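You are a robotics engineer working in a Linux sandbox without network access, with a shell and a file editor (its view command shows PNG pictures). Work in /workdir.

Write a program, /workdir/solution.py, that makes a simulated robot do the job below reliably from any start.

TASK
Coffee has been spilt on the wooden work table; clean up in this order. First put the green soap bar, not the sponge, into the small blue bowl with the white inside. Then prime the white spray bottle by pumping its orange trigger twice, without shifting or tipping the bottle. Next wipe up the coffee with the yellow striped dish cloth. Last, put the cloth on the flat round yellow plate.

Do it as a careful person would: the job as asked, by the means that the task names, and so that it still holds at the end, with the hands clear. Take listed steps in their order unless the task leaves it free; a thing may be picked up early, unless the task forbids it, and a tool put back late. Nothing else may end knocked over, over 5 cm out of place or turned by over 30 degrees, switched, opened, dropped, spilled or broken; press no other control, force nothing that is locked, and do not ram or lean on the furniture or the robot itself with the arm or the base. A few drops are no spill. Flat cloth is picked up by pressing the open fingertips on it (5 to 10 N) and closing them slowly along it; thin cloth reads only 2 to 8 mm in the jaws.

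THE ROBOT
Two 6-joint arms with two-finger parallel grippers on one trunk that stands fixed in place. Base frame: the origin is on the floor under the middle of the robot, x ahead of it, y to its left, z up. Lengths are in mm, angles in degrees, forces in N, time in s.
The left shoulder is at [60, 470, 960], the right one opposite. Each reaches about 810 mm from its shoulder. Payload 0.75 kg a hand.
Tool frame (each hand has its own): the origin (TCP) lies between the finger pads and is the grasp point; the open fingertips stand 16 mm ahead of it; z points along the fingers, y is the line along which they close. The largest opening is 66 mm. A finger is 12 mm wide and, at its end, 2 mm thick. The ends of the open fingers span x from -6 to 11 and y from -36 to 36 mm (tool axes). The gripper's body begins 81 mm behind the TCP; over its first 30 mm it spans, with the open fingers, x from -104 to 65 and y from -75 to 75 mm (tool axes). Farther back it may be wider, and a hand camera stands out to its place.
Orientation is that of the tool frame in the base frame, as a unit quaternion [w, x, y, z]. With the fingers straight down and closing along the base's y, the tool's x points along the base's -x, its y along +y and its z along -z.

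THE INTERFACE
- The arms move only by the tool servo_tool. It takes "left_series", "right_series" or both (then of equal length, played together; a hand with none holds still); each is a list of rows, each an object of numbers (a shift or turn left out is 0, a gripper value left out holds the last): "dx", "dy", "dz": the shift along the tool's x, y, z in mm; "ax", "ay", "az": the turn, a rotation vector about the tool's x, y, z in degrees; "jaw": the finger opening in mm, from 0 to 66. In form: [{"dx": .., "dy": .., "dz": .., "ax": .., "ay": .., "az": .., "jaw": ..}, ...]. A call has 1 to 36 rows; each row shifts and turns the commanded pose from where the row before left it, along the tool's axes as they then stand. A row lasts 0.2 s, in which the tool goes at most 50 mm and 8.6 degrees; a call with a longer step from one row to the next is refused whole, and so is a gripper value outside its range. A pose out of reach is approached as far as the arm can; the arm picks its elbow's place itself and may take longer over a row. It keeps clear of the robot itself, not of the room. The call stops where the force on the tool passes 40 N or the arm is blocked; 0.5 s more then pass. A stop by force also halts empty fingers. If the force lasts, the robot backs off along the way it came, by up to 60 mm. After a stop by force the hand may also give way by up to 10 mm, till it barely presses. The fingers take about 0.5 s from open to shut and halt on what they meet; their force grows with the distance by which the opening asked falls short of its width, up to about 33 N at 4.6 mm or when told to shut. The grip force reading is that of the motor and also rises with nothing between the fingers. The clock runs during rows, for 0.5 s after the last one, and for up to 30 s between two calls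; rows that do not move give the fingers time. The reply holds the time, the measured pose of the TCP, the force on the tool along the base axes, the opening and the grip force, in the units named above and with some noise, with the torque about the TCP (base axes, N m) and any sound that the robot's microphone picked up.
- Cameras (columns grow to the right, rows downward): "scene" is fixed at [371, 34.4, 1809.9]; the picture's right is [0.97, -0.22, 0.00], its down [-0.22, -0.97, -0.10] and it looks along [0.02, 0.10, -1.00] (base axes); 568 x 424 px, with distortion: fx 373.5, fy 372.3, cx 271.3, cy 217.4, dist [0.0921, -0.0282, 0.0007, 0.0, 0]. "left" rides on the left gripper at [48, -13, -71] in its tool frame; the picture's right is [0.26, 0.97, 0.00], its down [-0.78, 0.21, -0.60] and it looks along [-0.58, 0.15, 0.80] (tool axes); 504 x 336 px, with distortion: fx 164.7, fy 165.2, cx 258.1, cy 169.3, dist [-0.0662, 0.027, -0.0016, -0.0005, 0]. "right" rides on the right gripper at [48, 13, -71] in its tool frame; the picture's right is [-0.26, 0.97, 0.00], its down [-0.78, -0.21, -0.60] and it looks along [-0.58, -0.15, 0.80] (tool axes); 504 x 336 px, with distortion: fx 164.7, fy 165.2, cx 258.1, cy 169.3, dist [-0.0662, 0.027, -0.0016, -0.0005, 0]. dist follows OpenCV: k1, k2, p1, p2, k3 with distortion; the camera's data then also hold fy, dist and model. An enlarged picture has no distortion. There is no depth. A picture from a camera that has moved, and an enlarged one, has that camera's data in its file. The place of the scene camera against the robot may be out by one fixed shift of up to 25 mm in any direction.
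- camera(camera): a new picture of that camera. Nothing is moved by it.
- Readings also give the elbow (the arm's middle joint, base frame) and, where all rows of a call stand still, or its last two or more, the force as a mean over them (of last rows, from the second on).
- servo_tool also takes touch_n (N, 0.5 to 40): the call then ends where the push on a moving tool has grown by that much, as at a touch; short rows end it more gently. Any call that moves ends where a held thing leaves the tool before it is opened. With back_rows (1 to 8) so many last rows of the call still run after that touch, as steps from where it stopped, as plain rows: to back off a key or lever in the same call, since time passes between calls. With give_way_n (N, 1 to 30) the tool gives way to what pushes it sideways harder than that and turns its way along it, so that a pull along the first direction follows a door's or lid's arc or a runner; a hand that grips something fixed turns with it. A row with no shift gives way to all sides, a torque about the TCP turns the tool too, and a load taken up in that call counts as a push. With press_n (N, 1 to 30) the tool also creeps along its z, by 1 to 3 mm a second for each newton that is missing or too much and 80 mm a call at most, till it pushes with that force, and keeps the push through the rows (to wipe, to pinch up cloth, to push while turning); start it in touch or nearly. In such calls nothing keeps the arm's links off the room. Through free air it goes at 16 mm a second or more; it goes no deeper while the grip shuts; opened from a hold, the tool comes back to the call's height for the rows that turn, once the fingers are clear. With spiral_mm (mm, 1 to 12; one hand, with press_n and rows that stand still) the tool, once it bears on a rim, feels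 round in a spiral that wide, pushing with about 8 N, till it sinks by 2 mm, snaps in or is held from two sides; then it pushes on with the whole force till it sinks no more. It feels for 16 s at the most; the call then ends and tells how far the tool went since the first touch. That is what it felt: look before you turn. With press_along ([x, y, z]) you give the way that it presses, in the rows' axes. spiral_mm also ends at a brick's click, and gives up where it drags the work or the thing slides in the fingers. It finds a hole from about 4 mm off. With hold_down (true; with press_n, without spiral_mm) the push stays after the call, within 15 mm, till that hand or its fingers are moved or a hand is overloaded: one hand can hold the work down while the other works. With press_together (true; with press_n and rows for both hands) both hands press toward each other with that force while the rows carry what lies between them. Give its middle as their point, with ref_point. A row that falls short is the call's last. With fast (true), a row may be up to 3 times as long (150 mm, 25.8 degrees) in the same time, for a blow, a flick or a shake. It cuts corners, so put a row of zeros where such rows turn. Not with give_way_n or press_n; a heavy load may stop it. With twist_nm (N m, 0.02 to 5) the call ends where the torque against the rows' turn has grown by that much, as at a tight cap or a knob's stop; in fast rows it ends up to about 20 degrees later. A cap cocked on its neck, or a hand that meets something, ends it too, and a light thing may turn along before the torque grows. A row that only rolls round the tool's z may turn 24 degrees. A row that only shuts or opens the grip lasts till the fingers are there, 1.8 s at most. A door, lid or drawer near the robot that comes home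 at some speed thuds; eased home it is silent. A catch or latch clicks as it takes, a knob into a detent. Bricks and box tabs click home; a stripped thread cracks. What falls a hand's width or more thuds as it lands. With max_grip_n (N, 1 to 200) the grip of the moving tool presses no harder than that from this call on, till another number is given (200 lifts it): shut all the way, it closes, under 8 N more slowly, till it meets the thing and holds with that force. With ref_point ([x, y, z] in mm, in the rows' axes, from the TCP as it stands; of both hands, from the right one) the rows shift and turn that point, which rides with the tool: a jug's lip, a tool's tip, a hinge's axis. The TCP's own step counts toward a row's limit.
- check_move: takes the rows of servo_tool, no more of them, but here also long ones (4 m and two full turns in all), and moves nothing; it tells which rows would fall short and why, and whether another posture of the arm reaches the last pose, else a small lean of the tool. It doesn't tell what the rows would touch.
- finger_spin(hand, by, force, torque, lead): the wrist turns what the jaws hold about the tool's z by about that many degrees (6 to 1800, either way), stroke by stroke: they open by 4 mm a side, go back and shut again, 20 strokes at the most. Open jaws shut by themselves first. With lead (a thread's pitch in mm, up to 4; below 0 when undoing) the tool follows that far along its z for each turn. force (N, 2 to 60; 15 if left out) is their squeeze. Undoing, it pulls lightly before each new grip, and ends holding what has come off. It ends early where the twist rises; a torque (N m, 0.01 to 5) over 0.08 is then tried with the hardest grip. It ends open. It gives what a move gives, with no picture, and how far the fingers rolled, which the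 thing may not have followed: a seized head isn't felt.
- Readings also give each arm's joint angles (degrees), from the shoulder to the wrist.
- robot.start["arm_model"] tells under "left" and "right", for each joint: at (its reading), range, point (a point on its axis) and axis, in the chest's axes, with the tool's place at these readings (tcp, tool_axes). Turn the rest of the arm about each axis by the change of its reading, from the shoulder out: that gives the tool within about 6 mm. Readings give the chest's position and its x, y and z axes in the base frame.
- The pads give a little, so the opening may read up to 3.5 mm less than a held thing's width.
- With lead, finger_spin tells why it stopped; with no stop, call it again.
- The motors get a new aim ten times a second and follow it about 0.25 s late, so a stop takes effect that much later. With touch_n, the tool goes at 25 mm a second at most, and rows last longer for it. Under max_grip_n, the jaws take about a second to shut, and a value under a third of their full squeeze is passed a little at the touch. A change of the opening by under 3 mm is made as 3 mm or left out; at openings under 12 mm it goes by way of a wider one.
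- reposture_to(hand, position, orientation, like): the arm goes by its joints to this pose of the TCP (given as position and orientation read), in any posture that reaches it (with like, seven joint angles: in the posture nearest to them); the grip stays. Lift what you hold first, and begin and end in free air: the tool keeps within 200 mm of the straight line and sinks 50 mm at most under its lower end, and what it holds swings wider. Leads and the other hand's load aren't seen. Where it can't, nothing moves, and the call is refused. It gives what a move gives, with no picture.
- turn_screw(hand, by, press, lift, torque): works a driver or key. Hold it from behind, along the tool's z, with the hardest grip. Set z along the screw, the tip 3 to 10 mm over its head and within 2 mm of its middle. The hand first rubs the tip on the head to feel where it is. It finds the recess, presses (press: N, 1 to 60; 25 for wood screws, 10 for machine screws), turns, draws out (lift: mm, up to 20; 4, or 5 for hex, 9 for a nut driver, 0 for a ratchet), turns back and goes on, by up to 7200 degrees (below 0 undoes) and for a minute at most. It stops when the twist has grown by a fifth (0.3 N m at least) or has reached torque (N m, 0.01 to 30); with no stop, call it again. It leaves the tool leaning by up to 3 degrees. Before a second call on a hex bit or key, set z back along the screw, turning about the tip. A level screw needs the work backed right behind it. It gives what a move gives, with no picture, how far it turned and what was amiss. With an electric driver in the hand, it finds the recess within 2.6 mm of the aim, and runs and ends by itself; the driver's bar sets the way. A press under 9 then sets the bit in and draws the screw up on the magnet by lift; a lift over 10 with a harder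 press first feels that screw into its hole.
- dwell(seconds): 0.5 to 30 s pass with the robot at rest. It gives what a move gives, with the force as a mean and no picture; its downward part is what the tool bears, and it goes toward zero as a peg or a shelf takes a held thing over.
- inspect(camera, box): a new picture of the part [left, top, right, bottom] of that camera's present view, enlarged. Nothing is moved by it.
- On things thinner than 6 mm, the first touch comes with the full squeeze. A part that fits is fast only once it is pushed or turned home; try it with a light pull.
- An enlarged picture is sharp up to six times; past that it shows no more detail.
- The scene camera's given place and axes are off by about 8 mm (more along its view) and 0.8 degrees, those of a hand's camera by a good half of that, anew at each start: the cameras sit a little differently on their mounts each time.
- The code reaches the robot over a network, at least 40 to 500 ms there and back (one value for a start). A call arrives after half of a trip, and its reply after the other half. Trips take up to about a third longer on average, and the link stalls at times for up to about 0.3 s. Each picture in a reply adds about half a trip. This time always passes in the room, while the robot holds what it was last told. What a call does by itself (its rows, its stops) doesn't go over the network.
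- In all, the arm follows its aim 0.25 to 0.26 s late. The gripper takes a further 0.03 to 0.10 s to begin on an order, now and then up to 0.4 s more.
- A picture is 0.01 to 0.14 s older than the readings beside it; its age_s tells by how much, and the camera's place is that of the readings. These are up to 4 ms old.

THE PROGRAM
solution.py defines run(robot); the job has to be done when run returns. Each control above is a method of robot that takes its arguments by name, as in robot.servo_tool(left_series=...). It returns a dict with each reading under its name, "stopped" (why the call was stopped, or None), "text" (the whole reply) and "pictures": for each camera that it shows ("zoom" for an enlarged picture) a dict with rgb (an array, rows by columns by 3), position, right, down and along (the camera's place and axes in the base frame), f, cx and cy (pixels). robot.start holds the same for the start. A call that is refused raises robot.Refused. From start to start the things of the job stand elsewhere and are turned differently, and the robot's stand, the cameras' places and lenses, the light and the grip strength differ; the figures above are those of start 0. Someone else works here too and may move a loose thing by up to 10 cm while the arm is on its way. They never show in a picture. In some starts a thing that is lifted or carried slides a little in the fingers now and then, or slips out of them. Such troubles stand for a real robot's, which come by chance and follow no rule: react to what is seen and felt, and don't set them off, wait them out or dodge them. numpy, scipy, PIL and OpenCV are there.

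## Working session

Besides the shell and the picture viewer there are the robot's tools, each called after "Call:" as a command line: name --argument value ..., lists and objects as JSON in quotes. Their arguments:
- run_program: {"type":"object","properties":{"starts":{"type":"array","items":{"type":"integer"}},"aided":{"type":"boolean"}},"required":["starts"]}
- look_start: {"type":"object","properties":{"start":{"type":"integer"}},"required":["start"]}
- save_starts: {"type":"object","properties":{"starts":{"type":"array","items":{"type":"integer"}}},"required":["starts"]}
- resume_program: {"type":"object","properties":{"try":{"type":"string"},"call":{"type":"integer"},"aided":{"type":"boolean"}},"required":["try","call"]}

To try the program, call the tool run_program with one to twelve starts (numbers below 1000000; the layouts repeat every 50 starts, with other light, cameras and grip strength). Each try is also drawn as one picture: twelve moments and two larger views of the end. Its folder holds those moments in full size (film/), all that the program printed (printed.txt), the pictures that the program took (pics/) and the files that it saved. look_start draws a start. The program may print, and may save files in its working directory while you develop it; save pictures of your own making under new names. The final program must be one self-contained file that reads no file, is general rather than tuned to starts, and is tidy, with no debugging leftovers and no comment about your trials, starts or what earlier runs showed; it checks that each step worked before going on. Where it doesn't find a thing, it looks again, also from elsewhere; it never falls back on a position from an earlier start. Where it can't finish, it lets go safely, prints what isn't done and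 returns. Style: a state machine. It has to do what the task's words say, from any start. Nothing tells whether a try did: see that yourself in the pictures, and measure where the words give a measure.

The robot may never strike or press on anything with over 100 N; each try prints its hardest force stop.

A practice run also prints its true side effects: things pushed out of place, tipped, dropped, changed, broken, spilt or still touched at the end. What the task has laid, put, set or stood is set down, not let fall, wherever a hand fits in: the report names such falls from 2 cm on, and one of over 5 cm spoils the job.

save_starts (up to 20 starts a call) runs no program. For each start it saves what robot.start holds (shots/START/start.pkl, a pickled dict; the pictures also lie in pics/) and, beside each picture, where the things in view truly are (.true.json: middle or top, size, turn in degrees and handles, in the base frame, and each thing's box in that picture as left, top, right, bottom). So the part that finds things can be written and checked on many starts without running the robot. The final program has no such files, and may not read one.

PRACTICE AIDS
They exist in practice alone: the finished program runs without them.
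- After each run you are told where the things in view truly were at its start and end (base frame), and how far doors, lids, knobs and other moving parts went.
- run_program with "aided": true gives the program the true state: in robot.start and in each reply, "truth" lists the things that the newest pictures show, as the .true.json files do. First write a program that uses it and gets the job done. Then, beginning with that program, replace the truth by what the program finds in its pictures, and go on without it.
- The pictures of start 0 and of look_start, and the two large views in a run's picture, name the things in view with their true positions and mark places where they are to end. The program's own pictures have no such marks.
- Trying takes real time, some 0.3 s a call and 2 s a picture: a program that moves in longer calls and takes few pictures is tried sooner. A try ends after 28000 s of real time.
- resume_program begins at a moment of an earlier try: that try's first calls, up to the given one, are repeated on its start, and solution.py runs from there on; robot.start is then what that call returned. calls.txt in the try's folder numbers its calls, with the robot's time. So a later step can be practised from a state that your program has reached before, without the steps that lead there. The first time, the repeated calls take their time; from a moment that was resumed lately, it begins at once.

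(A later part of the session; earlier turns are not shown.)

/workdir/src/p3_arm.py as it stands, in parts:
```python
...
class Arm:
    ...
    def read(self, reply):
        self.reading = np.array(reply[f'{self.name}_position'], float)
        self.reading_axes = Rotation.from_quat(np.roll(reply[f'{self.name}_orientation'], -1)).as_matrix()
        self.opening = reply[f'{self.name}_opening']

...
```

Call:
run_program --starts '[34,35,36,37,38,39,22,24,26,27]' --aided true

```text
start 34: the program ran to its end; ended at 212 s after 130 calls; force stops 0; side effects: none; picture: runs/029_start34/film.png
truly, at the start (base frame, mm): olive oil soap bar middle [520.0, 370.0, 884.0], turned -90.0 degrees; grater bowl top [438.0, 169.0, 867.0], turned -73.0 degrees; spray bottle trigger middle [590.0, 131.0, 1085.0], turned to -0.0 degrees (shut 0.0, open 20.0); dish cloth middle [510.0, -117.0, 862.0], its own corners [[398.0, -67.0, 861.0], [399.0, -68.0, 863.0], [614.0, -63.0, 863.0], [616.0, -61.0, 861.0]], 54% lying open; side plate middle [520.0, 370.0, 869.0], turned -90.0 degrees; small blue bowl middle [438.0, 169.0, 891.0], turned -73.0 degrees; spray bottle middle [590.0, 167.0, 995.0], turned 90.0 degrees
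truly, at the end (base frame, mm): olive oil soap bar middle [438.0, 168.0, 913.0], turned -47.0 degrees; grater bowl top [438.0, 169.0, 867.0], turned -74.0 degrees; spray bottle trigger middle [589.0, 132.0, 1085.0], turned to -0.0 degrees (shut 0.0, open 20.0); dish cloth middle [510.0, 352.0, 881.0], its own corners [[487.0, 292.0, 880.0], [490.0, 292.0, 883.0], [468.0, 400.0, 872.0], [473.0, 408.0, 872.0]], 20% lying open; side plate middle [520.0, 370.0, 869.0], turned -90.0 degrees; small blue bowl middle [438.0, 169.0, 891.0], turned -74.0 degrees; tomato jar middle [486.0, -389.0, 902.0], turned -87.0 degrees; spray bottle middle [591.0, 169.0, 995.0], turned 88.0 degrees
truly, parts that move: spray bottle trigger turns from 0 (shut) to 20 (open) degrees: -0 at the start, -0 to 20 on the way, -0 at the end; work table middle drawer slides from 0 (shut) to 340 (open) mm: 0 at the start, 0 to 0 on the way, 0 at the end; work table right drawer slides from 0 (shut) to 340 (open) mm: 0 at the start, 0 to 0 on the way, 0 at the end; almond cracker lever turns from -75 (shut) to 3 (open) degrees: -75 at the start, -75 to -75 on the way, -75 at the end; citrus press ram slides from 0 (shut) to 75 (open) mm: -0 at the start, -0 to -0 on the way, -0 at the end; citrus press lever turns from 0 (shut) to 100 (open) degrees: -0 at the start, -0 to -0 on the way, -0 at the end; clock pendulum turns from -14 (shut) to 14 (open) degrees: 0 at the start, 0 to 0 on the way, 0 at the end
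TEST soap
All done.

start 35: the program ran to its end; ended at 202 s after 131 calls; force stops 0; side effects: none; picture: runs/029_start35/film.png
truly, at the start (base frame, mm): olive oil soap bar middle [520.0, 370.0, 884.0], turned -90.0 degrees; grater bowl top [464.0, 174.0, 867.0], turned 173.0 degrees; spray bottle trigger middle [590.0, 131.0, 1085.0], turned to -0.0 degrees (shut 0.0, open 20.0); dish cloth middle [510.0, -117.0, 862.0], its own corners [[398.0, -67.0, 861.0], [399.0, -68.0, 863.0], [614.0, -63.0, 863.0], [616.0, -61.0, 861.0]], 54% lying open; side plate middle [520.0, 370.0, 869.0], turned -90.0 degrees; small blue bowl middle [464.0, 174.0, 891.0], turned 173.0 degrees; spray bottle middle [590.0, 167.0, 995.0], turned 90.0 degrees; almond middle [465.0, 583.0, 875.0], turned 95.0 degrees; almond middle [497.0, 566.0, 875.0], turned 64.0 degrees; almond middle [530.0, 567.0, 875.0], turned 74.0 degrees; almond middle [472.0, 612.0, 875.0], turned -21.0 degrees; almond dish middle [510.0, 600.0, 877.0], turned 90.0 degrees
truly, at the end (base frame, mm): olive oil soap bar middle [462.0, 174.0, 909.0], turned -50.0 degrees; grater bowl top [462.0, 174.0, 867.0], turned 169.0 degrees; spray bottle trigger middle [589.0, 130.0, 1085.0], turned to -0.0 degrees (shut 0.0, open 20.0); dish cloth middle [513.0, 366.0, 886.0], its own corners [[534.0, 350.0, 869.0], [493.0, 316.0, 870.0], [479.0, 411.0, 873.0], [472.0, 407.0, 873.0]], 18% lying open; side plate middle [520.0, 370.0, 869.0], turned -90.0 degrees; small blue bowl middle [462.0, 174.0, 891.0], turned 169.0 degrees; tomato jar middle [486.0, -389.0, 902.0], turned -87.0 degrees; spray bottle middle [590.0, 167.0, 995.0], turned 88.0 degrees
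truly, parts that move: spray bottle trigger turns from 0 (shut) to 20 (open) degrees: -0 at the start, -0 to 20 on the way, -0 at the end; almond cracker lever turns from -75 (shut) to 3 (open) degrees: -75 at the start, -75 to -75 on the way, -75 at the end; work table middle drawer slides from 0 (shut) to 340 (open) mm: 0 at the start, 0 to 0 on the way, 0 at the end; work table right drawer slides from 0 (shut) to 340 (open) mm: 0 at the start, 0 to 0 on the way, 0 at the end; citrus press ram slides from 0 (shut) to 75 (open) mm: -0 at the start, -0 to -0 on the way, -0 at the end; clock pendulum turns from -14 (shut) to 14 (open) degrees: 0 at the start, 0 to 0 on the way, 0 at the end
TEST bowl
All done.

start 36: the program ran to its end; ended at 223 s after 142 calls; force stops 0; side effects: none; picture: runs/029_start36/film.png
truly, at the start (base frame, mm): olive oil soap bar middle [520.0, 370.0, 884.0], turned -90.0 degrees; grater bowl top [440.0, 176.0, 867.0], turned 52.0 degrees; spray bottle trigger middle [590.0, 131.0, 1085.0], turned to -0.0 degrees (shut 0.0, open 20.0); dish cloth middle [510.0, -117.0, 862.0], its own corners [[398.0, -67.0, 861.0], [399.0, -68.0, 863.0], [614.0, -63.0, 863.0], [616.0, -61.0, 861.0]], 54% lying open; side plate middle [520.0, 370.0, 869.0], turned -90.0 degrees; small blue bowl middle [440.0, 176.0, 891.0], turned 52.0 degrees; spray bottle middle [590.0, 167.0, 995.0], turned 90.0 degrees; almond middle [465.0, 583.0, 875.0], turned 95.0 degrees; almond middle [530.0, 567.0, 875.0], turned 74.0 degrees; almond middle [472.0, 612.0, 875.0], turned -21.0 degrees; almond dish middle [510.0, 600.0, 877.0], turned 90.0 degrees; almond middle [509.0, 609.0, 875.0], turned -54.0 degrees; almond middle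 [542.0, 616.0, 875.0], turned 12.0 degrees; almond middle [490.0, 643.0, 875.0], turned -145.0 degrees; almond middle [529.0, 643.0, 875.0], turned -180.0 degrees; almond cracker lever middle [790.0, 342.0, 1104.0], turned to -75.0 degrees (shut -75.0, open 3.0)
truly, at the end (base frame, mm): olive oil soap bar middle [438.0, 175.0, 907.0], turned -52.0 degrees; grater bowl top [438.0, 175.0, 867.0], turned 56.0 degrees; spray bottle trigger middle [589.0, 132.0, 1085.0], turned to -0.0 degrees (shut 0.0, open 20.0); dish cloth middle [523.0, 370.0, 882.0], its own corners [[513.0, 352.0, 869.0], [520.0, 302.0, 876.0], [452.0, 388.0, 876.0], [491.0, 419.0, 867.0]], 23% lying open; side plate middle [520.0, 370.0, 869.0], turned -90.0 degrees; small blue bowl middle [438.0, 175.0, 891.0], turned 56.0 degrees; tomato jar middle [486.0, -389.0, 902.0], turned -87.0 degrees; spray bottle middle [590.0, 169.0, 995.0], turned 89.0 degrees
truly, parts that move: spray bottle trigger turns from 0 (shut) to 20 (open) degrees: -0 at the start, -0 to 20 on the way, -0 at the end; almond cracker lever turns from -75 (shut) to 3 (open) degrees: -75 at the start, -75 to -75 on the way, -75 at the end; work table right drawer slides from 0 (shut) to 340 (open) mm: 0 at the start, 0 to 0 on the way, 0 at the end; citrus press ram slides from 0 (shut) to 75 (open) mm: -0 at the start, -0 to -0 on the way, -0 at the end; citrus press lever turns from 0 (shut) to 100 (open) degrees: -0 at the start, -0 to -0 on the way, -0 at the end; clock pendulum turns from -14 (shut) to 14 (open) degrees: 0 at the start, 0 to 0 on the way, 0 at the end
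TEST bottle
prime: the head of the bottle is not where it was
All done.

start 37: the program ran to its end; ended at 231 s after 130 calls; force stops 0; side effects: none; picture: runs/029_start37/film.png
truly, at the start (base frame, mm): olive oil soap bar middle [570.0, 370.0, 884.0], turned -90.0 degrees; grater bowl top [490.0, 162.0, 867.0], turned 3.0 degrees; spray bottle trigger middle [640.0, 131.0, 1085.0], turned to -0.0 degrees (shut 0.0, open 20.0); dish cloth middle [560.0, -117.0, 862.0], its own corners [[448.0, -67.0, 861.0], [449.0, -68.0, 863.0], [664.0, -63.0, 863.0], [666.0, -62.0, 861.0]], 54% lying open; side plate middle [570.0, 370.0, 869.0], turned -90.0 degrees; green olive middle [524.0, 800.0, 876.0], turned 32.0 degrees; small blue bowl middle [490.0, 162.0, 891.0], turned 3.0 degrees; green olive middle [543.0, 773.0, 876.0], turned -25.0 degrees; green olive middle [551.0, 813.0, 876.0], turned 83.0 degrees; green olive middle [564.0, 789.0, 876.0], turned -47.0 degrees; olive dish middle [560.0, 800.0, 875.0], turned 90.0 degrees; almond middle [522.0, 612.0, 875.0], turned -21.0 degrees; almond middle [540.0, 643.0, 875.0], turned -145.0 degrees; green olive middle [567.0, 836.0, 876.0], turned -61.0 degrees; green olive middle [590.0, 793.0, 876.0], turned 70.0 degrees; green olive middle [592.0, 820.0, 876.0], turned 102.0 degrees
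truly, at the end (base frame, mm): olive oil soap bar middle [486.0, 158.0, 910.0], turned -56.0 degrees; grater bowl top [485.0, 159.0, 867.0], turned 4.0 degrees; spray bottle trigger middle [638.0, 126.0, 1085.0], turned to -0.0 degrees (shut 0.0, open 20.0); dish cloth middle [559.0, 374.0, 882.0], its own corners [[558.0, 349.0, 870.0], [570.0, 297.0, 878.0], [511.0, 380.0, 871.0], [542.0, 387.0, 873.0]], 24% lying open; side plate middle [570.0, 370.0, 869.0], turned -90.0 degrees; small blue bowl middle [485.0, 159.0, 891.0], turned 4.0 degrees; tomato jar middle [536.0, -389.0, 902.0], turned -87.0 degrees
truly, parts that move: spray bottle trigger turns from 0 (shut) to 20 (open) degrees: -0 at the start, -0 to 20 on the way, -0 at the end; almond cracker lever turns from -75 (shut) to 3 (open) degrees: -75 at the start, -75 to -75 on the way, -75 at the end; work table middle drawer slides from 0 (shut) to 340 (open) mm: 0 at the start, 0 to 0 on the way, 0 at the end; work table right drawer slides from 0 (shut) to 340 (open) mm: 0 at the start, 0 to 0 on the way, 0 at the end; citrus press ram slides from 0 (shut) to 75 (open) mm: -0 at the start, -0 to -0 on the way, -0 at the end; citrus press lever turns from 0 (shut) to 100 (open) degrees: -0 at the start, -0 to -0 on the way, -0 at the end; clock pendulum turns from -14 (shut) to 14 (open) degrees: 0 at the start, 0 to 0 on the way, 0 at the end
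TEST plate
All done.

start 38: the program ran to its end; ended at 263 s after 174 calls; force stops 0; side effects: none; picture: runs/029_start38/film.png
truly, at the start (base frame, mm): olive oil soap bar middle [520.0, 320.0, 884.0], turned -90.0 degrees; grater bowl top [468.0, 126.0, 867.0], turned 162.0 degrees; spray bottle trigger middle [590.0, 81.0, 1085.0], turned to -0.0 degrees (shut 0.0, open 20.0); dish cloth middle [510.0, -167.0, 862.0], its own corners [[398.0, -117.0, 861.0], [399.0, -118.0, 863.0], [614.0, -113.0, 863.0], [616.0, -111.0, 861.0]], 54% lying open; side plate middle [520.0, 320.0, 869.0], turned -90.0 degrees; small blue bowl middle [468.0, 126.0, 891.0], turned 162.0 degrees; spray bottle middle [590.0, 117.0, 995.0], turned 90.0 degrees; almond middle [497.0, 516.0, 875.0], turned 64.0 degrees; almond middle [465.0, 533.0, 875.0], turned 95.0 degrees; almond middle [530.0, 517.0, 875.0], turned 74.0 degrees; almond middle [472.0, 562.0, 875.0], turned -21.0 degrees; almond dish middle [510.0, 550.0, 877.0], turned 90.0 degrees; almond middle [509.0, 559.0, 875.0], turned -54.0 degrees; almond middle [542.0, 566.0, 875.0], turned 12.0 degrees; work table right drawer middle [590.0, 95.0, 731.0], slid to 0.0 (shut 0.0, open 340.0); almond middle [490.0, 593.0, 875.0], turned -145.0 degrees
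truly, at the end (base frame, mm): olive oil soap bar middle [470.0, 126.0, 910.0], turned -55.0 degrees; grater bowl top [470.0, 126.0, 867.0], turned 159.0 degrees; spray bottle trigger middle [589.0, 78.0, 1085.0], turned to -0.0 degrees (shut 0.0, open 20.0); dish cloth middle [549.0, 308.0, 882.0], its own corners [[571.0, 222.0, 863.0], [527.0, 356.0, 885.0], [508.0, 327.0, 869.0], [502.0, 270.0, 871.0]], 29% lying open; side plate middle [520.0, 320.0, 869.0], turned -90.0 degrees; small blue bowl middle [470.0, 126.0, 891.0], turned 159.0 degrees; tomato jar middle [486.0, -439.0, 902.0], turned -87.0 degrees; spray bottle middle [590.0, 115.0, 995.0], turned 88.0 degrees
truly, parts that move: spray bottle trigger turns from 0 (shut) to 20 (open) degrees: -0 at the start, -0 to 20 on the way, -0 at the end; work table right drawer slides from 0 (shut) to 340 (open) mm: 0 at the start, 0 to 0 on the way, 0 at the end; almond cracker lever turns from -75 (shut) to 3 (open) degrees: -75 at the start, -75 to -75 on the way, -75 at the end; citrus press ram slides from 0 (shut) to 75 (open) mm: -0 at the start, -0 to -0 on the way, -0 at the end; citrus press lever turns from 0 (shut) to 100 (open) degrees: -0 at the start, -0 to -0 on the way, -0 at the end
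TEST cloth
put_cloth: the left hand cannot get there
All done.

start 39: the program ran to its end; ended at 235 s after 145 calls; force stops 0; side effects: none; picture: runs/029_start39/film.png
truly, at the start (base frame, mm): olive oil soap bar middle [520.0, 320.0, 884.0], turned -90.0 degrees; grater bowl top [485.0, 148.0, 867.0], turned -89.0 degrees; spray bottle trigger middle [590.0, 81.0, 1085.0], turned to -0.0 degrees (shut 0.0, open 20.0); dish cloth middle [510.0, -167.0, 862.0], its own corners [[398.0, -117.0, 861.0], [399.0, -118.0, 863.0], [614.0, -113.0, 863.0], [616.0, -111.0, 861.0]], 54% lying open; side plate middle [520.0, 320.0, 869.0], turned -90.0 degrees; green olive middle [474.0, 750.0, 876.0], turned 32.0 degrees; green olive middle [493.0, 723.0, 876.0], turned -25.0 degrees; green olive middle [501.0, 763.0, 876.0], turned 83.0 degrees; green olive middle [514.0, 739.0, 876.0], turned -47.0 degrees; olive dish middle [510.0, 750.0, 875.0], turned 90.0 degrees; green olive middle [517.0, 786.0, 876.0], turned -61.0 degrees; green olive middle [540.0, 743.0, 876.0], turned 70.0 degrees; green olive middle [542.0, 770.0, 876.0], turned 102.0 degrees; almond middle [490.0, 593.0, 875.0], turned -145.0 degrees; almond middle [472.0, 562.0, 875.0], turned -21.0 degrees; bean beaker middle [490.0, 970.0, 903.0], turned 90.0 degrees
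truly, at the end (base frame, mm): olive oil soap bar middle [485.0, 148.0, 914.0], turned -63.0 degrees; grater bowl top [485.0, 147.0, 867.0], turned -89.0 degrees; spray bottle trigger middle [588.0, 80.0, 1085.0], turned to -0.0 degrees (shut 0.0, open 20.0); dish cloth middle [499.0, 115.0, 929.0], its own corners [[533.0, 61.0, 861.0], [517.0, 72.0, 896.0], [471.0, 114.0, 934.0], [515.0, 108.0, 875.0]], 20% lying open; side plate middle [520.0, 320.0, 869.0], turned -90.0 degrees; small blue bowl middle [485.0, 147.0, 891.0], turned -89.0 degrees; tomato jar middle [486.0, -439.0, 902.0], turned -87.0 degrees; spray bottle middle [589.0, 116.0, 995.0], turned 88.0 degrees
truly, parts that move: spray bottle trigger turns from 0 (shut) to 20 (open) degrees: -0 at the start, -0 to 20 on the way, -0 at the end; work table right drawer slides from 0 (shut) to 340 (open) mm: 0 at the start, 0 to 0 on the way, 0 at the end; almond cracker lever turns from -75 (shut) to 3 (open) degrees: -75 at the start, -75 to -75 on the way, -75 at the end; citrus press ram slides from 0 (shut) to 75 (open) mm: -0 at the start, -0 to -0 on the way, -0 at the end
TEST dropcloth
put_cloth: forced drop
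take_cloth: the left hand cannot get there
take_cloth: the left hand cannot get there
take_cloth: the left hand cannot get there
take_cloth: the left hand cannot get there
take_cloth: the left hand cannot get there
take_cloth: the left hand cannot get there
take_cloth: the left hand cannot get there
Not done: putting the cloth on the plate

start 22: the program ran to its end; ended at 301 s after 163 calls; force stops 0; side effects: none; picture: runs/029_start22/film.png
truly, at the start (base frame, mm): olive oil soap bar middle [470.0, 370.0, 884.0], turned -90.0 degrees; grater bowl top [408.0, 204.0, 867.0], turned 89.0 degrees; spray bottle trigger middle [540.0, 131.0, 1085.0], turned to -0.0 degrees (shut 0.0, open 20.0); dish cloth middle [460.0, -117.0, 862.0], its own corners [[348.0, -67.0, 861.0], [349.0, -68.0, 863.0], [564.0, -63.0, 863.0], [566.0, -61.0, 861.0]], 54% lying open; side plate middle [470.0, 370.0, 869.0], turned -90.0 degrees; almond middle [447.0, 566.0, 875.0], turned 64.0 degrees; almond middle [480.0, 567.0, 875.0], turned 74.0 degrees; small blue bowl middle [408.0, 204.0, 891.0], turned 89.0 degrees; almond middle [415.0, 583.0, 875.0], turned 95.0 degrees; spray bottle middle [540.0, 167.0, 995.0], turned 90.0 degrees; almond dish middle [460.0, 600.0, 877.0], turned 90.0 degrees; almond middle [459.0, 609.0, 875.0], turned -54.0 degrees; almond middle [422.0, 612.0, 875.0], turned -21.0 degrees; almond middle [492.0, 616.0, 875.0], turned 12.0 degrees; almond cracker lever middle [740.0, 342.0, 1104.0], turned to -75.0 degrees (shut -75.0, open 3.0); almond middle [440.0, 643.0, 875.0], turned -145.0 degrees
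truly, at the end (base frame, mm): olive oil soap bar middle [399.0, 199.0, 912.0], turned -56.0 degrees; grater bowl top [401.0, 199.0, 867.0], turned 80.0 degrees; spray bottle trigger middle [538.0, 131.0, 1085.0], turned to -0.0 degrees (shut 0.0, open 20.0); dish cloth middle [486.0, 402.0, 884.0], its own corners [[481.0, 340.0, 871.0], [498.0, 326.0, 872.0], [418.0, 406.0, 869.0], [426.0, 429.0, 876.0]], 22% lying open; side plate middle [463.0, 378.0, 869.0], turned -95.0 degrees; small blue bowl middle [401.0, 199.0, 891.0], turned 80.0 degrees; tomato jar middle [436.0, -389.0, 902.0], turned -87.0 degrees; spray bottle middle [540.0, 167.0, 995.0], turned 87.0 degrees; almond middle [415.0, 583.0, 875.0], turned 95.0 degrees; almond middle [447.0, 566.0, 875.0], turned 64.0 degrees
truly, parts that move: spray bottle trigger turns from 0 (shut) to 20 (open) degrees: -0 at the start, -0 to 20 on the way, -0 at the end; almond cracker lever turns from -75 (shut) to 3 (open) degrees: -75 at the start, -75 to -75 on the way, -75 at the end; work table right drawer slides from 0 (shut) to 340 (open) mm: 0 at the start, 0 to 0 on the way, 0 at the end; citrus press ram slides from 0 (shut) to 75 (open) mm: -0 at the start, -0 to -0 on the way, -0 at the end; citrus press lever turns from 0 (shut) to 100 (open) degrees: -0 at the start, -0 to -0 on the way, -0 at the end; clock pendulum turns from -14 (shut) to 14 (open) degrees: 0 at the start, 0 to 0 on the way, 0 at the end
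TEST dropsoap
put_soap: forced drop
All done.

start 24: the program ran to its end; ended at 252 s after 147 calls; force stops 0; side effects: none; picture: runs/029_start24/film.png
truly, at the start (base frame, mm): olive oil soap bar middle [520.0, 320.0, 884.0], turned -90.0 degrees; grater bowl top [462.0, 145.0, 867.0], turned 95.0 degrees; spray bottle trigger middle [590.0, 81.0, 1085.0], turned to -0.0 degrees (shut 0.0, open 20.0); dish cloth middle [510.0, -167.0, 862.0], its own corners [[398.0, -117.0, 861.0], [399.0, -118.0, 863.0], [614.0, -113.0, 863.0], [616.0, -111.0, 861.0]], 54% lying open; side plate middle [520.0, 320.0, 869.0], turned -90.0 degrees; green olive middle [474.0, 750.0, 876.0], turned 32.0 degrees; green olive middle [493.0, 723.0, 876.0], turned -25.0 degrees; green olive middle [501.0, 763.0, 876.0], turned 83.0 degrees; green olive middle [514.0, 739.0, 876.0], turned -47.0 degrees; olive dish middle [510.0, 750.0, 875.0], turned 90.0 degrees; green olive middle [517.0, 786.0, 876.0], turned -61.0 degrees; green olive middle [540.0, 743.0, 876.0], turned 70.0 degrees; green olive middle [542.0, 770.0, 876.0], turned 102.0 degrees; almond middle [490.0, 593.0, 875.0], turned -145.0 degrees; almond middle [472.0, 562.0, 875.0], turned -21.0 degrees; small blue bowl middle [462.0, 145.0, 891.0], turned 95.0 degrees
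truly, at the end (base frame, mm): olive oil soap bar middle [464.0, 143.0, 911.0], turned -56.0 degrees; grater bowl top [464.0, 144.0, 867.0], turned 94.0 degrees; spray bottle trigger middle [586.0, 78.0, 1085.0], turned to -0.0 degrees (shut 0.0, open 20.0); dish cloth middle [516.0, 310.0, 881.0], its own corners [[438.0, 352.0, 884.0], [437.0, 348.0, 886.0], [578.0, 383.0, 890.0], [537.0, 272.0, 869.0]], 32% lying open; side plate middle [520.0, 320.0, 869.0], turned -90.0 degrees; small blue bowl middle [464.0, 144.0, 891.0], turned 94.0 degrees; spray bottle middle [588.0, 115.0, 995.0], turned 86.0 degrees; almond middle [465.0, 533.0, 875.0], turned 95.0 degrees; almond middle [497.0, 516.0, 875.0], turned 64.0 degrees
truly, parts that move: spray bottle trigger turns from 0 (shut) to 20 (open) degrees: -0 at the start, -0 to 20 on the way, -0 at the end; work table right drawer slides from 0 (shut) to 340 (open) mm: 0 at the start, 0 to 0 on the way, 0 at the end; almond cracker lever turns from -75 (shut) to 3 (open) degrees: -75 at the start, -75 to -75 on the way, -75 at the end; citrus press ram slides from 0 (shut) to 75 (open) mm: -0 at the start, -0 to -0 on the way, -0 at the end; citrus press lever turns from 0 (shut) to 100 (open) degrees: -0 at the start, -0 to -0 on the way, -0 at the end
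TEST dropright
hand_over: forced drop
All done.

start 26: the program ran to its end; ended at 234 s after 119 calls; force stops 0; side effects: spray tipped; spray was pushed out of place; spray trigger was pressed out of turn; picture: runs/029_start26/film.png
truly, at the start (base frame, mm): olive oil soap bar middle [470.0, 320.0, 884.0], turned -90.0 degrees; grater bowl top [417.0, 149.0, 867.0], turned -7.0 degrees; spray bottle trigger middle [540.0, 81.0, 1085.0], turned to -0.0 degrees (shut 0.0, open 20.0); dish cloth middle [460.0, -167.0, 862.0], its own corners [[348.0, -117.0, 861.0], [349.0, -118.0, 863.0], [564.0, -113.0, 863.0], [566.0, -111.0, 861.0]], 54% lying open; side plate middle [470.0, 320.0, 869.0], turned -90.0 degrees; green olive middle [423.0, 750.0, 876.0], turned 32.0 degrees; green olive middle [443.0, 723.0, 876.0], turned -25.0 degrees; green olive middle [451.0, 763.0, 876.0], turned 83.0 degrees; green olive middle [464.0, 739.0, 876.0], turned -47.0 degrees; olive dish middle [460.0, 750.0, 875.0], turned 90.0 degrees; green olive middle [467.0, 786.0, 876.0], turned -61.0 degrees; green olive middle [490.0, 743.0, 876.0], turned 70.0 degrees; green olive middle [492.0, 770.0, 876.0], turned 102.0 degrees; almond middle [440.0, 593.0, 875.0], turned -145.0 degrees; almond middle [422.0, 562.0, 875.0], turned -21.0 degrees; bean beaker middle [440.0, 970.0, 903.0], turned 90.0 degrees
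truly, at the end (base frame, mm): olive oil soap bar middle [406.0, 145.0, 907.0], turned -50.0 degrees; spray bottle trigger middle [430.0, 210.0, 895.0], turned to -0.0 degrees (shut 0.0, open 20.0); dish cloth middle [460.0, -167.0, 862.0], its own corners [[348.0, -117.0, 861.0], [349.0, -118.0, 863.0], [564.0, -113.0, 863.0], [566.0, -111.0, 861.0]], 54% lying open; side plate middle [469.0, 321.0, 870.0], turned -89.0 degrees; small blue bowl middle [406.0, 144.0, 891.0], turned -15.0 degrees; tomato jar middle [436.0, -439.0, 902.0], turned -87.0 degrees; almond middle [415.0, 533.0, 875.0], turned 95.0 degrees; spray bottle middle [528.0, 214.0, 893.0], turned 70.0 degrees; almond middle [447.0, 516.0, 875.0], turned 64.0 degrees; almond middle [422.0, 562.0, 875.0], turned -21.0 degrees; almond middle [480.0, 518.0, 875.0], turned 74.0 degrees
truly, parts that move: spray bottle trigger turns from 0 (shut) to 20 (open) degrees: -0 at the start, -0 to 20 on the way, -0 at the end; almond cracker lever turns from -75 (shut) to 3 (open) degrees: -75 at the start, -75 to -75 on the way, -75 at the end; work table right drawer slides from 0 (shut) to 340 (open) mm: 0 at the start, 0 to 0 on the way, 0 at the end; citrus press ram slides from 0 (shut) to 75 (open) mm: -0 at the start, -0 to -0 on the way, -0 at the end; citrus press lever turns from 0 (shut) to 100 (open) degrees: -0 at the start, -0 to -0 on the way, -0 at the end
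TEST bottle2
prime: the trigger did not go all the way
prime: the head of the bottle is not where it was
prime: the head of the bottle is not where it was
prime: the head of the bottle is not where it was
prime: the head of the bottle is not where it was
prime: the head of the bottle is not where it was
prime: the head of the bottle is not where it was
prime: the head of the bottle is not where it was
Not done: pumping the trigger twice; wiping up the coffee; putting the cloth on the plate

start 27: the program ran to its end; ended at 307 s after 185 calls; force stops 0; side effects: none; picture: runs/029_start27/film.png
truly, at the start (base frame, mm): olive oil soap bar middle [520.0, 320.0, 884.0], turned -90.0 degrees; grater bowl top [467.0, 136.0, 867.0], turned 76.0 degrees; spray bottle trigger middle [590.0, 81.0, 1085.0], turned to -0.0 degrees (shut 0.0, open 20.0); dish cloth middle [510.0, -167.0, 862.0], its own corners [[398.0, -117.0, 861.0], [399.0, -118.0, 863.0], [614.0, -113.0, 863.0], [616.0, -111.0, 861.0]], 54% lying open; side plate middle [520.0, 320.0, 869.0], turned -90.0 degrees; green olive middle [474.0, 750.0, 876.0], turned 32.0 degrees; green olive middle [493.0, 723.0, 876.0], turned -25.0 degrees; green olive middle [501.0, 763.0, 876.0], turned 83.0 degrees; green olive middle [514.0, 739.0, 876.0], turned -47.0 degrees; olive dish middle [510.0, 750.0, 875.0], turned 90.0 degrees; green olive middle [517.0, 786.0, 876.0], turned -61.0 degrees; green olive middle [540.0, 743.0, 876.0], turned 70.0 degrees; green olive middle [542.0, 770.0, 876.0], turned 102.0 degrees; almond middle [490.0, 593.0, 875.0], turned -145.0 degrees; almond middle [472.0, 562.0, 875.0], turned -21.0 degrees; bean beaker middle [490.0, 970.0, 903.0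], turned 90.0 degrees
truly, at the end (base frame, mm): olive oil soap bar middle [468.0, 135.0, 915.0], turned -52.0 degrees; grater bowl top [468.0, 135.0, 867.0], turned 77.0 degrees; spray bottle trigger middle [588.0, 78.0, 1085.0], turned to -0.0 degrees (shut 0.0, open 20.0); dish cloth middle [537.0, 319.0, 885.0], its own corners [[545.0, 289.0, 869.0], [566.0, 286.0, 871.0], [509.0, 352.0, 869.0], [492.0, 355.0, 869.0]], 21% lying open; side plate middle [520.0, 320.0, 869.0], turned -90.0 degrees; small blue bowl middle [468.0, 135.0, 891.0], turned 77.0 degrees; tomato jar middle [486.0, -439.0, 902.0], turned -87.0 degrees
truly, parts that move: spray bottle trigger turns from 0 (shut) to 20 (open) degrees: -0 at the start, -0 to 20 on the way, -0 at the end; almond cracker lever turns from -75 (shut) to 3 (open) degrees: -75 at the start, -75 to -75 on the way, -75 at the end; work table right drawer slides from 0 (shut) to 340 (open) mm: 0 at the start, 0 to 0 on the way, 0 at the end; citrus press ram slides from 0 (shut) to 75 (open) mm: -0 at the start, -0 to -0 on the way, -0 at the end; citrus press lever turns from 0 (shut) to 100 (open) degrees: -0 at the start, -0 to -0 on the way, -0 at the end
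TEST bowl2
take_soap: stopped in row 5 (left hand): the held thing left the tool; the commanded pose is now the measured one
put_soap: the bowl is no longer there
All done.
```

```bash
cd /workdir && grep -n "" runs/029_start26/log.txt | sed -n '/prime\//,+50p' | grep -v "  bottle \[" | head -36 | cut -c1-200; echo; grep -v "truth" runs/029_start38/log.txt | sed -n '/put_cloth\/travel/,+8p' | head -12 | cut -c1-170; echo;  grep -v "truth" runs/029_start39/log.txt | sed -n '/put_cloth\/travel/,+18p' | head -20 | cut -c1-170
```

```text
61:  50.4 #34 l new/prime/roll_over/travel/move P=[ 421.6  102.5 1101.7] e=[-4.5  0.7 -9.2] F=[-7. 13.  1.] q=[  66   16  104 -104   72   30] j=65.9 
63:  53.7 #35 l new/prime/move P=[ 457.1  100.8 1082.8] e=[ -2.8  -1.6 -19. ] F=[-3.  5. -5.] q=[ 60  14  97 -86  56 -76] j=65.9 
64:  53.7       truth l soap bar=[419.0, 151.0, 910.0]/-47.0/16 dish cloth=[460.0, -167.0, 862.0]// side plate=[470.0, 320.0, 869.0]/-90.0/0 ray bottle=[540.0, 117.0, 995.0]/90.0/0  blue bowl=[418.0, 
65:  53.7    look v8  shift=[ 4.3  2.2 -3.1] twist=[ 1.7 -2.5 -0.3] P=[ 459.7  110.6 1073.6] level=-2.9 mount=[ 48.  -14.2 -68.3] 0.93 white=[237. 231. 218.]
66:  53.7    find_head [ 564.  100. 1064.] yaw 271 [0.44]
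68:  55.7 #37 l new/prime/move P=[ 470.1   86.1 1072.7] e=[-2.4  2.7 -9.9] F=[-6. 13. -1.] q=[ 61  20  90 -87  58 -76] j=65.9 
70:  56.9 #38 l new/prime/trim P=[ 498.1   82.9 1074.4] e=[ -2.9   1.8 -11. ] F=[-10.  14.  -1.] q=[ 58  22  86 -88  56 -76] j=65.9 
72:  57.9 #39 l new/prime/trim P=[ 515.8   83.8 1073.1] e=[-3.   1.4 -8.9] F=[-11.  13.  -0.] q=[ 56  24  83 -88  54 -77] j=65.9 
73:  57.9       truth l soap bar=[419.0, 151.0, 910.0]/-47.0/16 dish cloth=[460.0, -167.0, 862.0]// side plate=[470.0, 320.0, 869.0]/-90.0/0 ray bottle=[545.0, 117.0, 996.0]/90.0/2  blue bowl=[418.0, 
74:  57.9    look v9  shift=[ 4.9  6.5 -6.2] twist=[ 1.4 -2.2 -1.5] P=[ 516.4   88.1 1070. ] level=1.5 mount=[ 48.  -14.2 -68.3] 0.93 white=[215. 208. 195.]
75:  57.9    find_head [ 553.1  113.  1068.6] yaw 271 [0.65]
77:  59.6 #41 l new/prime/trim P=[ 521.1   93.  1062.7] e=[ -1.5  -3.1 -17.8] F=[  5. -10.   0.] q=[ 56  24  84 -87  53 -79] j=65.9 
78:  59.6       truth l soap bar=[419.0, 151.0, 910.0]/-47.0/16 dish cloth=[460.0, -167.0, 862.0]// side plate=[470.0, 320.0, 869.0]/-90.0/0 ray bottle=[543.0, 117.0, 995.0]/90.0/1  blue bowl=[418.0, 
79:  59.6    look v10  shift=[13.8  3.3 -3.5] twist=[ 1.3 -4.5 -0.6] P=[ 530.    89.8 1065.4] level=-1.7 mount=[ 48.  -14.2 -68.3] 0.93 white=[222. 214. 200.]
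80:  59.6    find_head [ 557.3  110.6 1071. ] yaw 271 [0.69]
82:  61.3 #43 l new/prime/trim P=[ 535.1   95.2 1066.6] e=[ -1.7  -3.1 -22.1] F=[ 4. -7. -1.] q=[ 55  24  85 -90  53 -74] j=65.9 
84:  62.2 #44 l new/prime/trim P=[ 540.    97.9 1067.9] e=[ -3.7  -0.6 -23.4] F=[-12.  12.  -6.] q=[ 54  24  85 -91  52 -74] j=65.9 
86:  63.2 #45 l new/prime/trim P=[ 548.8   96.  1068.5] e=[ -2.8  -0.  -22.4] F=[-13.  16.  -6.] q=[ 54  26  83 -91  52 -74] j=65.9 
88:  64.2 #46 l new/prime/trim P=[ 552.7   96.5 1068.5] e=[ -2.8   0.9 -20.2] F=[-11.  14.  -6.] q=[ 53  26  82 -91  52 -75] j=65.9 
90:  66.8 #47 l new/prime/pump P=[ 554.5  103.2 1065.2] e=[ -1.2   0.  -24.6] F=[-8.  8. -0.] q=[ 53  27  82 -91  54 -81] j=41.8  heard=click
92:  69.2 #48 l new/prime/pump P=[ 555.4   96.8 1068.2] e=[ -0.4   1.3 -22.1] F=[-7.  7. -4.] q=[ 53  27  82 -92  52 -76] j=65.9 
94:  71.2 #49 l new/prime/pump P=[ 556.   102.6 1066.9] e=[  0.   -0.5 -24.4] F=[-5.  8. -5.] q=[ 53  27  82 -91  53 -81] j=37.4 
96:  73.8 #50 l new/prime/pump P=[ 556.    96.6 1068.6] e=[ -0.1   1.1 -23.2] F=[-8.  9. -5.] q=[ 53  27  81 -91  52 -77] j=65.9 
97:  75.2 #51 l recover/set_jaw P=[ 556.1   96.3 1068.9] e=[ -0.    0.8 -22.9] F=[-4.  5. -5.] q=[ 53  27  81 -91  52 -77] j=65.9 
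98:  76.2 #52 l recover/back_out/trim P=[ 554.3   92.3 1064. ] e=[ -1.8  -3.2 -18.8] F=[-6.  4. -3.] q=[ 53  27  80 -85  51 -82] j=65.5 
99:  77.1 #53 l recover/back_out/trim P=[ 554.6   95.8 1054.7] e=[ -3.3  -3.7 -17. ] F=[-6.  4. -3.] q=[ 52  27  79 -79  50 -86] j=65.5 
100:  78.1 #54 l recover/back_out/trim P=[ 555.9   99.  1049.9] e=[ -3.4 -10.  -15. ] F=[  5. -12.   2.] q=[ 52  26  79 -76  49 -89] j=65.1 
101:  79.0 #55 l recover/back_out/trim P=[ 546.8  112.4 1053.2] e=[-0.5 -6.5 -9.7] F=[ 11. -14.   4.] q=[ 52  23  83 -77  49 -86] j=65.1 
102:  81.0 #56 l recover/back_out/move_by P=[ 503.1  112.2 1050.6] e=[  0.8  -5.5 -22.3] F=[ 11. -16.  -2.] q=[ 56  19  90 -76  53 -84] j=65.5 
103:  82.6 #57 l recover/back_out/move_by P=[ 414.5  110.8 1080.9] e=[  2.2  -4.4 -22. ] F=[  8. -14.  -2.] q=[ 67  10  97 -74  64 -82] j=65.5 
104:  86.1 #58 l recover/park/roll_over/travel/move P=[ 386.3  111.9 1090.7] e=[-1.3  2.4 -9.3] F=[-3. 14. -1.] q=[ 74  16 102 -96  83  26] j=65.9 
105:  89.7 #59 l recover/park/travel/move P=[ 171.3  234.7 1010.9] e=[ 1.3 -0.3 -9.1] F=[  3. -14.   4.] q=[ 69 -14 114  -2  87   4] j=65.9 
106:  91.1 #60 r recover/set_jaw P=[ 170.2 -236.3 1021.3] e=[ 0.2 -1.3  1.3] F=[ 0.  0. -0.] q=[ 65 -19 117   0  82   0] j=65.9 
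107:  91.1       truth l soap bar=[406.0, 145.0, 907.0]/-50.0/2 dish cloth=[460.0, -167.0, 862.0]// side plate=[469.0, 321.0, 870.0]/-89.0/0  blue bowl=[406.0, 144.0, 891.0]/-15.0/0 ray bottle=[528.0,
108:  91.1    scene v11
109:  91.1    find_plate [473. 318. 879.] yaw 0 [0.76]

 184.6 #117 l put_cloth/travel/move P=[ 517.6  341.2 1072.1] e=[-2.3  0.4 -2.9] F=[-15.   2. -10.] q=[ 11  14  74  16  77 -45] j=1.6 
 184.6    look v22  shift=[-1.3 10.5  5.8] twist=[ 0.2 -3.   0.8] P=[ 519.1  335.1 1065.5] level=-1.0 mount=[ 49.3  -6.6 -67.3] 0.94 white=[214. 204. 194.]
 184.6    scene v23
 184.6    find_plate [518. 338. 879.] yaw 0 [0.41]
 189.2 #120 l put_cloth/move P=[518.5 340.  954.7] e=[-1.4 -0.8  6.8] F=[ 3. -1.  7.] q=[ 11  16  93  19  56 -53] j=1.6 
 190.4 #121 l put_cloth/lay_down/trim P=[519.3 341.5 932.9] e=[-1.9 -0.2  6.9] F=[2. 0. 8.] q=[ 10  18  95  20  53 -55] j=1.6 
 191.5 #122 l put_cloth/lay_down/trim P=[519.7 342.2 920.8] e=[-2.1  1.2  6.8] F=[3. 1. 6.] q=[ 10  19  96  20  52 -55] j=1.6 
 192.5 #123 l put_cloth/lay_down/trim P=[520.6 340.7 909.4] e=[-1.3  1.   5.4] F=[ 4. -0.  5.] q=[ 10  20  96  21  50 -56] j=1.6 
 193.5 #124 l put_cloth/lay_down/touch_down/move_by P=[521.2 340.7 907.2] e=[-0.7  1.   6.2] F=[3. 0. 7.] q=[ 10  20  96  21  50 -56] j=1.6 
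```

```bash
cd /workdir && grep -v "truth\|touch_down\|trim" runs/029_start38/log.txt | sed -n '/put_cloth\/lay_down\/set_jaw/,+42p' | head -44 | cut -c1-130; echo; grep -v "truth" runs/029_start39/log.txt | sed -n '/hand_over\/park/,+22p' | head -22 | cut -c1-130; cat > dev/t25.py <<'E'
import re,glob,numpy as np
np.set_printoptions(precision=2, suppress=True, linewidth=200)
O=[];S=[]
for d in sorted(glob.glob('/workdir/runs/02[789]*')):
    if d.endswith(('029_start26','029_start36')): continue
    L=open(d+'/log.txt').read().split('\n'); b=None; hs=[]
    for l in L:
        if 'find_bottle [' in l and not hs: b=np.array(re.search(r'\[([^\]]*)\]',l)[1].split(),float)
        if 'find_head [' in l: hs.append((np.array(re.search(r'\[([^\]]*)\]',l)[1].split(),float),float(re.findall(r'([\d.]+)\]',l)[-1])))
    if len(hs)==3: O.append(np.r_[hs[0][0]-b-[0,0,209],hs[1][0]-hs[0][0],hs[2][0]-hs[1][0]]); S.append([h[1] for h in hs])
O=np.array(O);S=np.array(S); print(len(O)); print(O.min(0),O.max(0),O.std(0),sep='\n'); print(np.sort(S,0)[:5],S.mean(0))
E
python3 dev/t25.py
```

```text
 201.4 #131 l put_cloth/lay_down/set_jaw P=[523.3 338.6 892.1] e=[ 1.4 -1.1  9.1] F=[ 2. -0.  9.] q=[ 11  22  97  22  47 -58] j=65
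 203.6 #132 l put_cloth/lay_down/move_by P=[499.9 367.4 966.6] e=[ -3.2  -0.4 -13.9] F=[  0.  -1. -10.] q=[  7  13  95  19  61 -55
 204.8 #133 l survey/park/move_by P=[498.4 373.9 999.4] e=[ -1.5   0.3 -14.5] F=[ 0. -1. -9.] q=[  6  11  91  18  67 -54] j=65.9 
 208.1 #134 l survey/park/travel/move P=[ 170.2  237.4 1019.5] e=[ 0.2  2.4 -0.5] F=[-3.  9. -8.] q=[ 66 -14 114   0  83   1] j=65
 208.1    scene v24
 208.1    find_plate [ 816. -364.  879.] yaw 0 [0.4]
 208.1    find_bowl [467. 140. 921.] yaw 0 [0.53]
 208.1    find_bottle [588.5 129.5 860. ] yaw 268 [0.84, 0.48]
 208.1    find_cloth [539.7 330.5 868. ] n=3951 depth=32 []
 208.1    find_soap [472.8 149.  900. ] yaw 130 [0.24, 0.38]
 212.6 #136 l new/take_cloth/travel/move P=[479.1 329.8 985.2] e=[-5.4 -0.2  2.1] F=[-14.   5.  -2.] q=[ 23   6 101 -10  54  28] j
 212.6    look v25  shift=[-5.  21.8  5.1] twist=[ 5.2 -0.2  0. ] P=[475.4 341.1 984.5] level=-5.9 mount=[ 49.3  -6.6 -67.3] 0.94 
 215.1    look v26 NOFIX shift=[-5.  21.8  5.1] twist=[ 5.2 -0.2  0. ] P=[506.7 331.4 936.4] level=0.0 mount=[ 49.3  -6.6 -67.3] 0
 216.8    look v27 NOFIX shift=[-5.  21.8  5.1] twist=[ 5.2 -0.2  0. ] P=[515.  327.8 915.5] level=-0.1 mount=[ 49.3  -6.6 -67.3] 
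 218.3    scene v28
 218.3    look v29 NOFIX shift=[-5.  21.8  5.1] twist=[ 5.2 -0.2  0. ] P=[521.3 330.  904.8] level=0.2 mount=[ 49.3  -6.6 -67.3] 0
 233.7 #153 l new/take_cloth/set_jaw P=[544.6 328.1 894.3] e=[ 6.2 -2.9 24. ] F=[-3.  1. 16.] q=[ 24  23  96 -24  39  42] j=3.5 
 235.2 #154 l new/take_cloth/set_jaw P=[544.6 328.1 894.3] e=[ 6.2 -2.9 24. ] F=[-3.  2. 16.] q=[ 24  23  96 -24  39  42] j=3.5 
 238.2 #155 l carry_cloth/move_by P=[ 503.7  335.1 1007.4] e=[ -1.9   3.  -14.8] F=[  1.   1. -10.] q=[ 26  11  90 -18  62  33] j=
 239.6 #156 r recover/set_jaw P=[ 170.9 -234.6 1020.4] e=[0.9 0.4 0.4] F=[ 1.  2. -0.] q=[ 62 -20 118   1  83  -3] j=65.5 
 241.0 #157 l recover/travel/move P=[ 539.4  328.1 1009.4] e=[-5.2  0.   2. ] F=[-16.   6.  -5.] q=[ 24  17  82 -17  62  31] j=3.5
 255.7 #170 l recover/lay_down/set_jaw P=[549.1 328.1 895.3] e=[ 2.7 -0.3 16.1] F=[-1. -0. 13.] q=[ 24  25  93 -22  43  39] j=65.1
 257.9 #171 l recover/lay_down/move_by P=[510.6 331.8 959.9] e=[ -2.    3.4 -16.8] F=[  0.   0. -10.] q=[ 26  16  93 -18  56  35] 
 259.1 #172 l survey/park/move_by P=[ 503.6  331.6 1000.9] e=[ -1.4   3.6 -15.9] F=[ 1.  1. -9.] q=[ 26  12  89 -17  62  33] j=65.
 262.4 #173 l survey/park/travel/move P=[ 171.6  235.1 1017.4] e=[ 1.6  0.1 -2.6] F=[  6. -12.   2.] q=[ 70 -13 114  -6  81   6] j
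 262.4    scene v30
 262.4    find_plate [517. 337. 879.] yaw 0 [0.49]
 262.4    find_bowl [467. 140. 921.] yaw 0 [0.52]
 262.4    find_bottle [588.5 129.5 860. ] yaw 268 [0.84, 0.48]
 262.4    find_cloth [546.5 336.  868. ] n=3742 depth=42 []
 262.4    find_soap [473.  148.7 900. ] yaw 129 [0.24, 0.38]

 189.3 #115 r hand_over/park/new/travel/move P=[ 170.5 -232.9 1018.6] e=[ 0.5  2.1 -1.4] F=[ 7. 12.  3.] q=[ 65 -18 118   3  83   
 191.6 #116 l put_cloth/new/travel/move P=[ 495.7  181.4 1036.5] e=[  3.9  -4.3 -24.4] F=[16. -9.  0.] q=[ 23  18  83  40  61 -66]
 193.5 #117 l put_cloth/new/set_jaw P=[ 495.2  183.6 1037.4] e=[  3.4  -2.1 -23.5] F=[ 4. -3. -4.] q=[ 23  18  83  40  61 -65] j=6
 195.4 #118 l put_cloth/new/set_jaw P=[ 495.   184.  1037.5] e=[  3.2  -1.7 -23.4] F=[ 3. -1. -4.] q=[ 23  18  83  39  61 -65] j=0
 197.2 #119 l recover/set_jaw P=[ 495.4  184.1 1036.8] e=[  3.6  -1.6 -24.1] F=[12. -4. -0.] q=[ 23  18  84  39  61 -65] j=65.8 
 200.3 #120 l recover/park/new/travel/move P=[ 173.8  233.2 1009.3] e=[  3.8  -1.8 -10.7] F=[  6. -10.   1.] q=[ 67 -11 116   0  8
 201.8 #121 r recover/set_jaw P=[ 169.4 -234.8 1018.1] e=[-0.6  0.2 -1.9] F=[ 3.  7. -0.] q=[ 65 -19 118   3  83   8] j=65.8 
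 201.8    scene v22
 201.8    find_plate [525. 338. 879.] yaw 0 [0.71]
 201.8    find_bowl [492. 161. 921.] yaw 0 [0.46]
 201.8    find_bottle [603.  128.5 860. ] yaw 269 [0.83, 0.5]
 201.8    find_cloth [513.2 138.4 868. ] n=2353 depth=38 []
 201.8    find_soap [498. 173. 900.] yaw 11 [0.23]
 204.5 #123 l recover/set_jaw P=[ 173.4  233.9 1008.8] e=[  3.4  -1.1 -11.2] F=[ 4. -9. -0.] q=[ 67 -11 116   0  81   1] j=65.8 
 205.9 #124 r recover/set_jaw P=[ 169.2 -235.  1018.3] e=[-0.8 -0.  -1.7] F=[ 2.  6. -0.] q=[ 65 -19 118   3  83   8] j=65.8 
 205.9    scene v23
 205.9    find_plate [525. 338. 879.] yaw 0 [0.71]
 205.9    find_bowl [492. 161. 921.] yaw 0 [0.46]
 205.9    find_bottle [603.  128.5 860. ] yaw 269 [0.84, 0.5]
 205.9    find_cloth [513.1 138.4 868. ] n=2352 depth=38 []
 205.9    find_soap [495.  166.5 900. ] yaw -7 [0.23]
 208.6 #126 l recover/set_jaw P=[ 173.1  234.4 1008.7] e=[  3.1  -0.6 -11.3] F=[ 5. -7. -0.] q=[ 67 -11 116   0  81   1] j=65.8 
30
[ -6.   -6.5  -6.2 -11.3  -9.8  -1.9  -9.1  -5.8  -2.6]
[15.   3.5  7.2  3.4  8.   4.2  4.4  7.   5.3]
[4.24 2.04 2.99 3.23 3.49 1.41 3.06 2.48 1.46]
[[0.58 0.54 0.57]
 [0.58 0.57 0.58]
 [0.58 0.61 0.58]
 [0.59 0.62 0.6 ]
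 [0.59 0.64 0.6 ]] [0.66 0.7  0.68]
```

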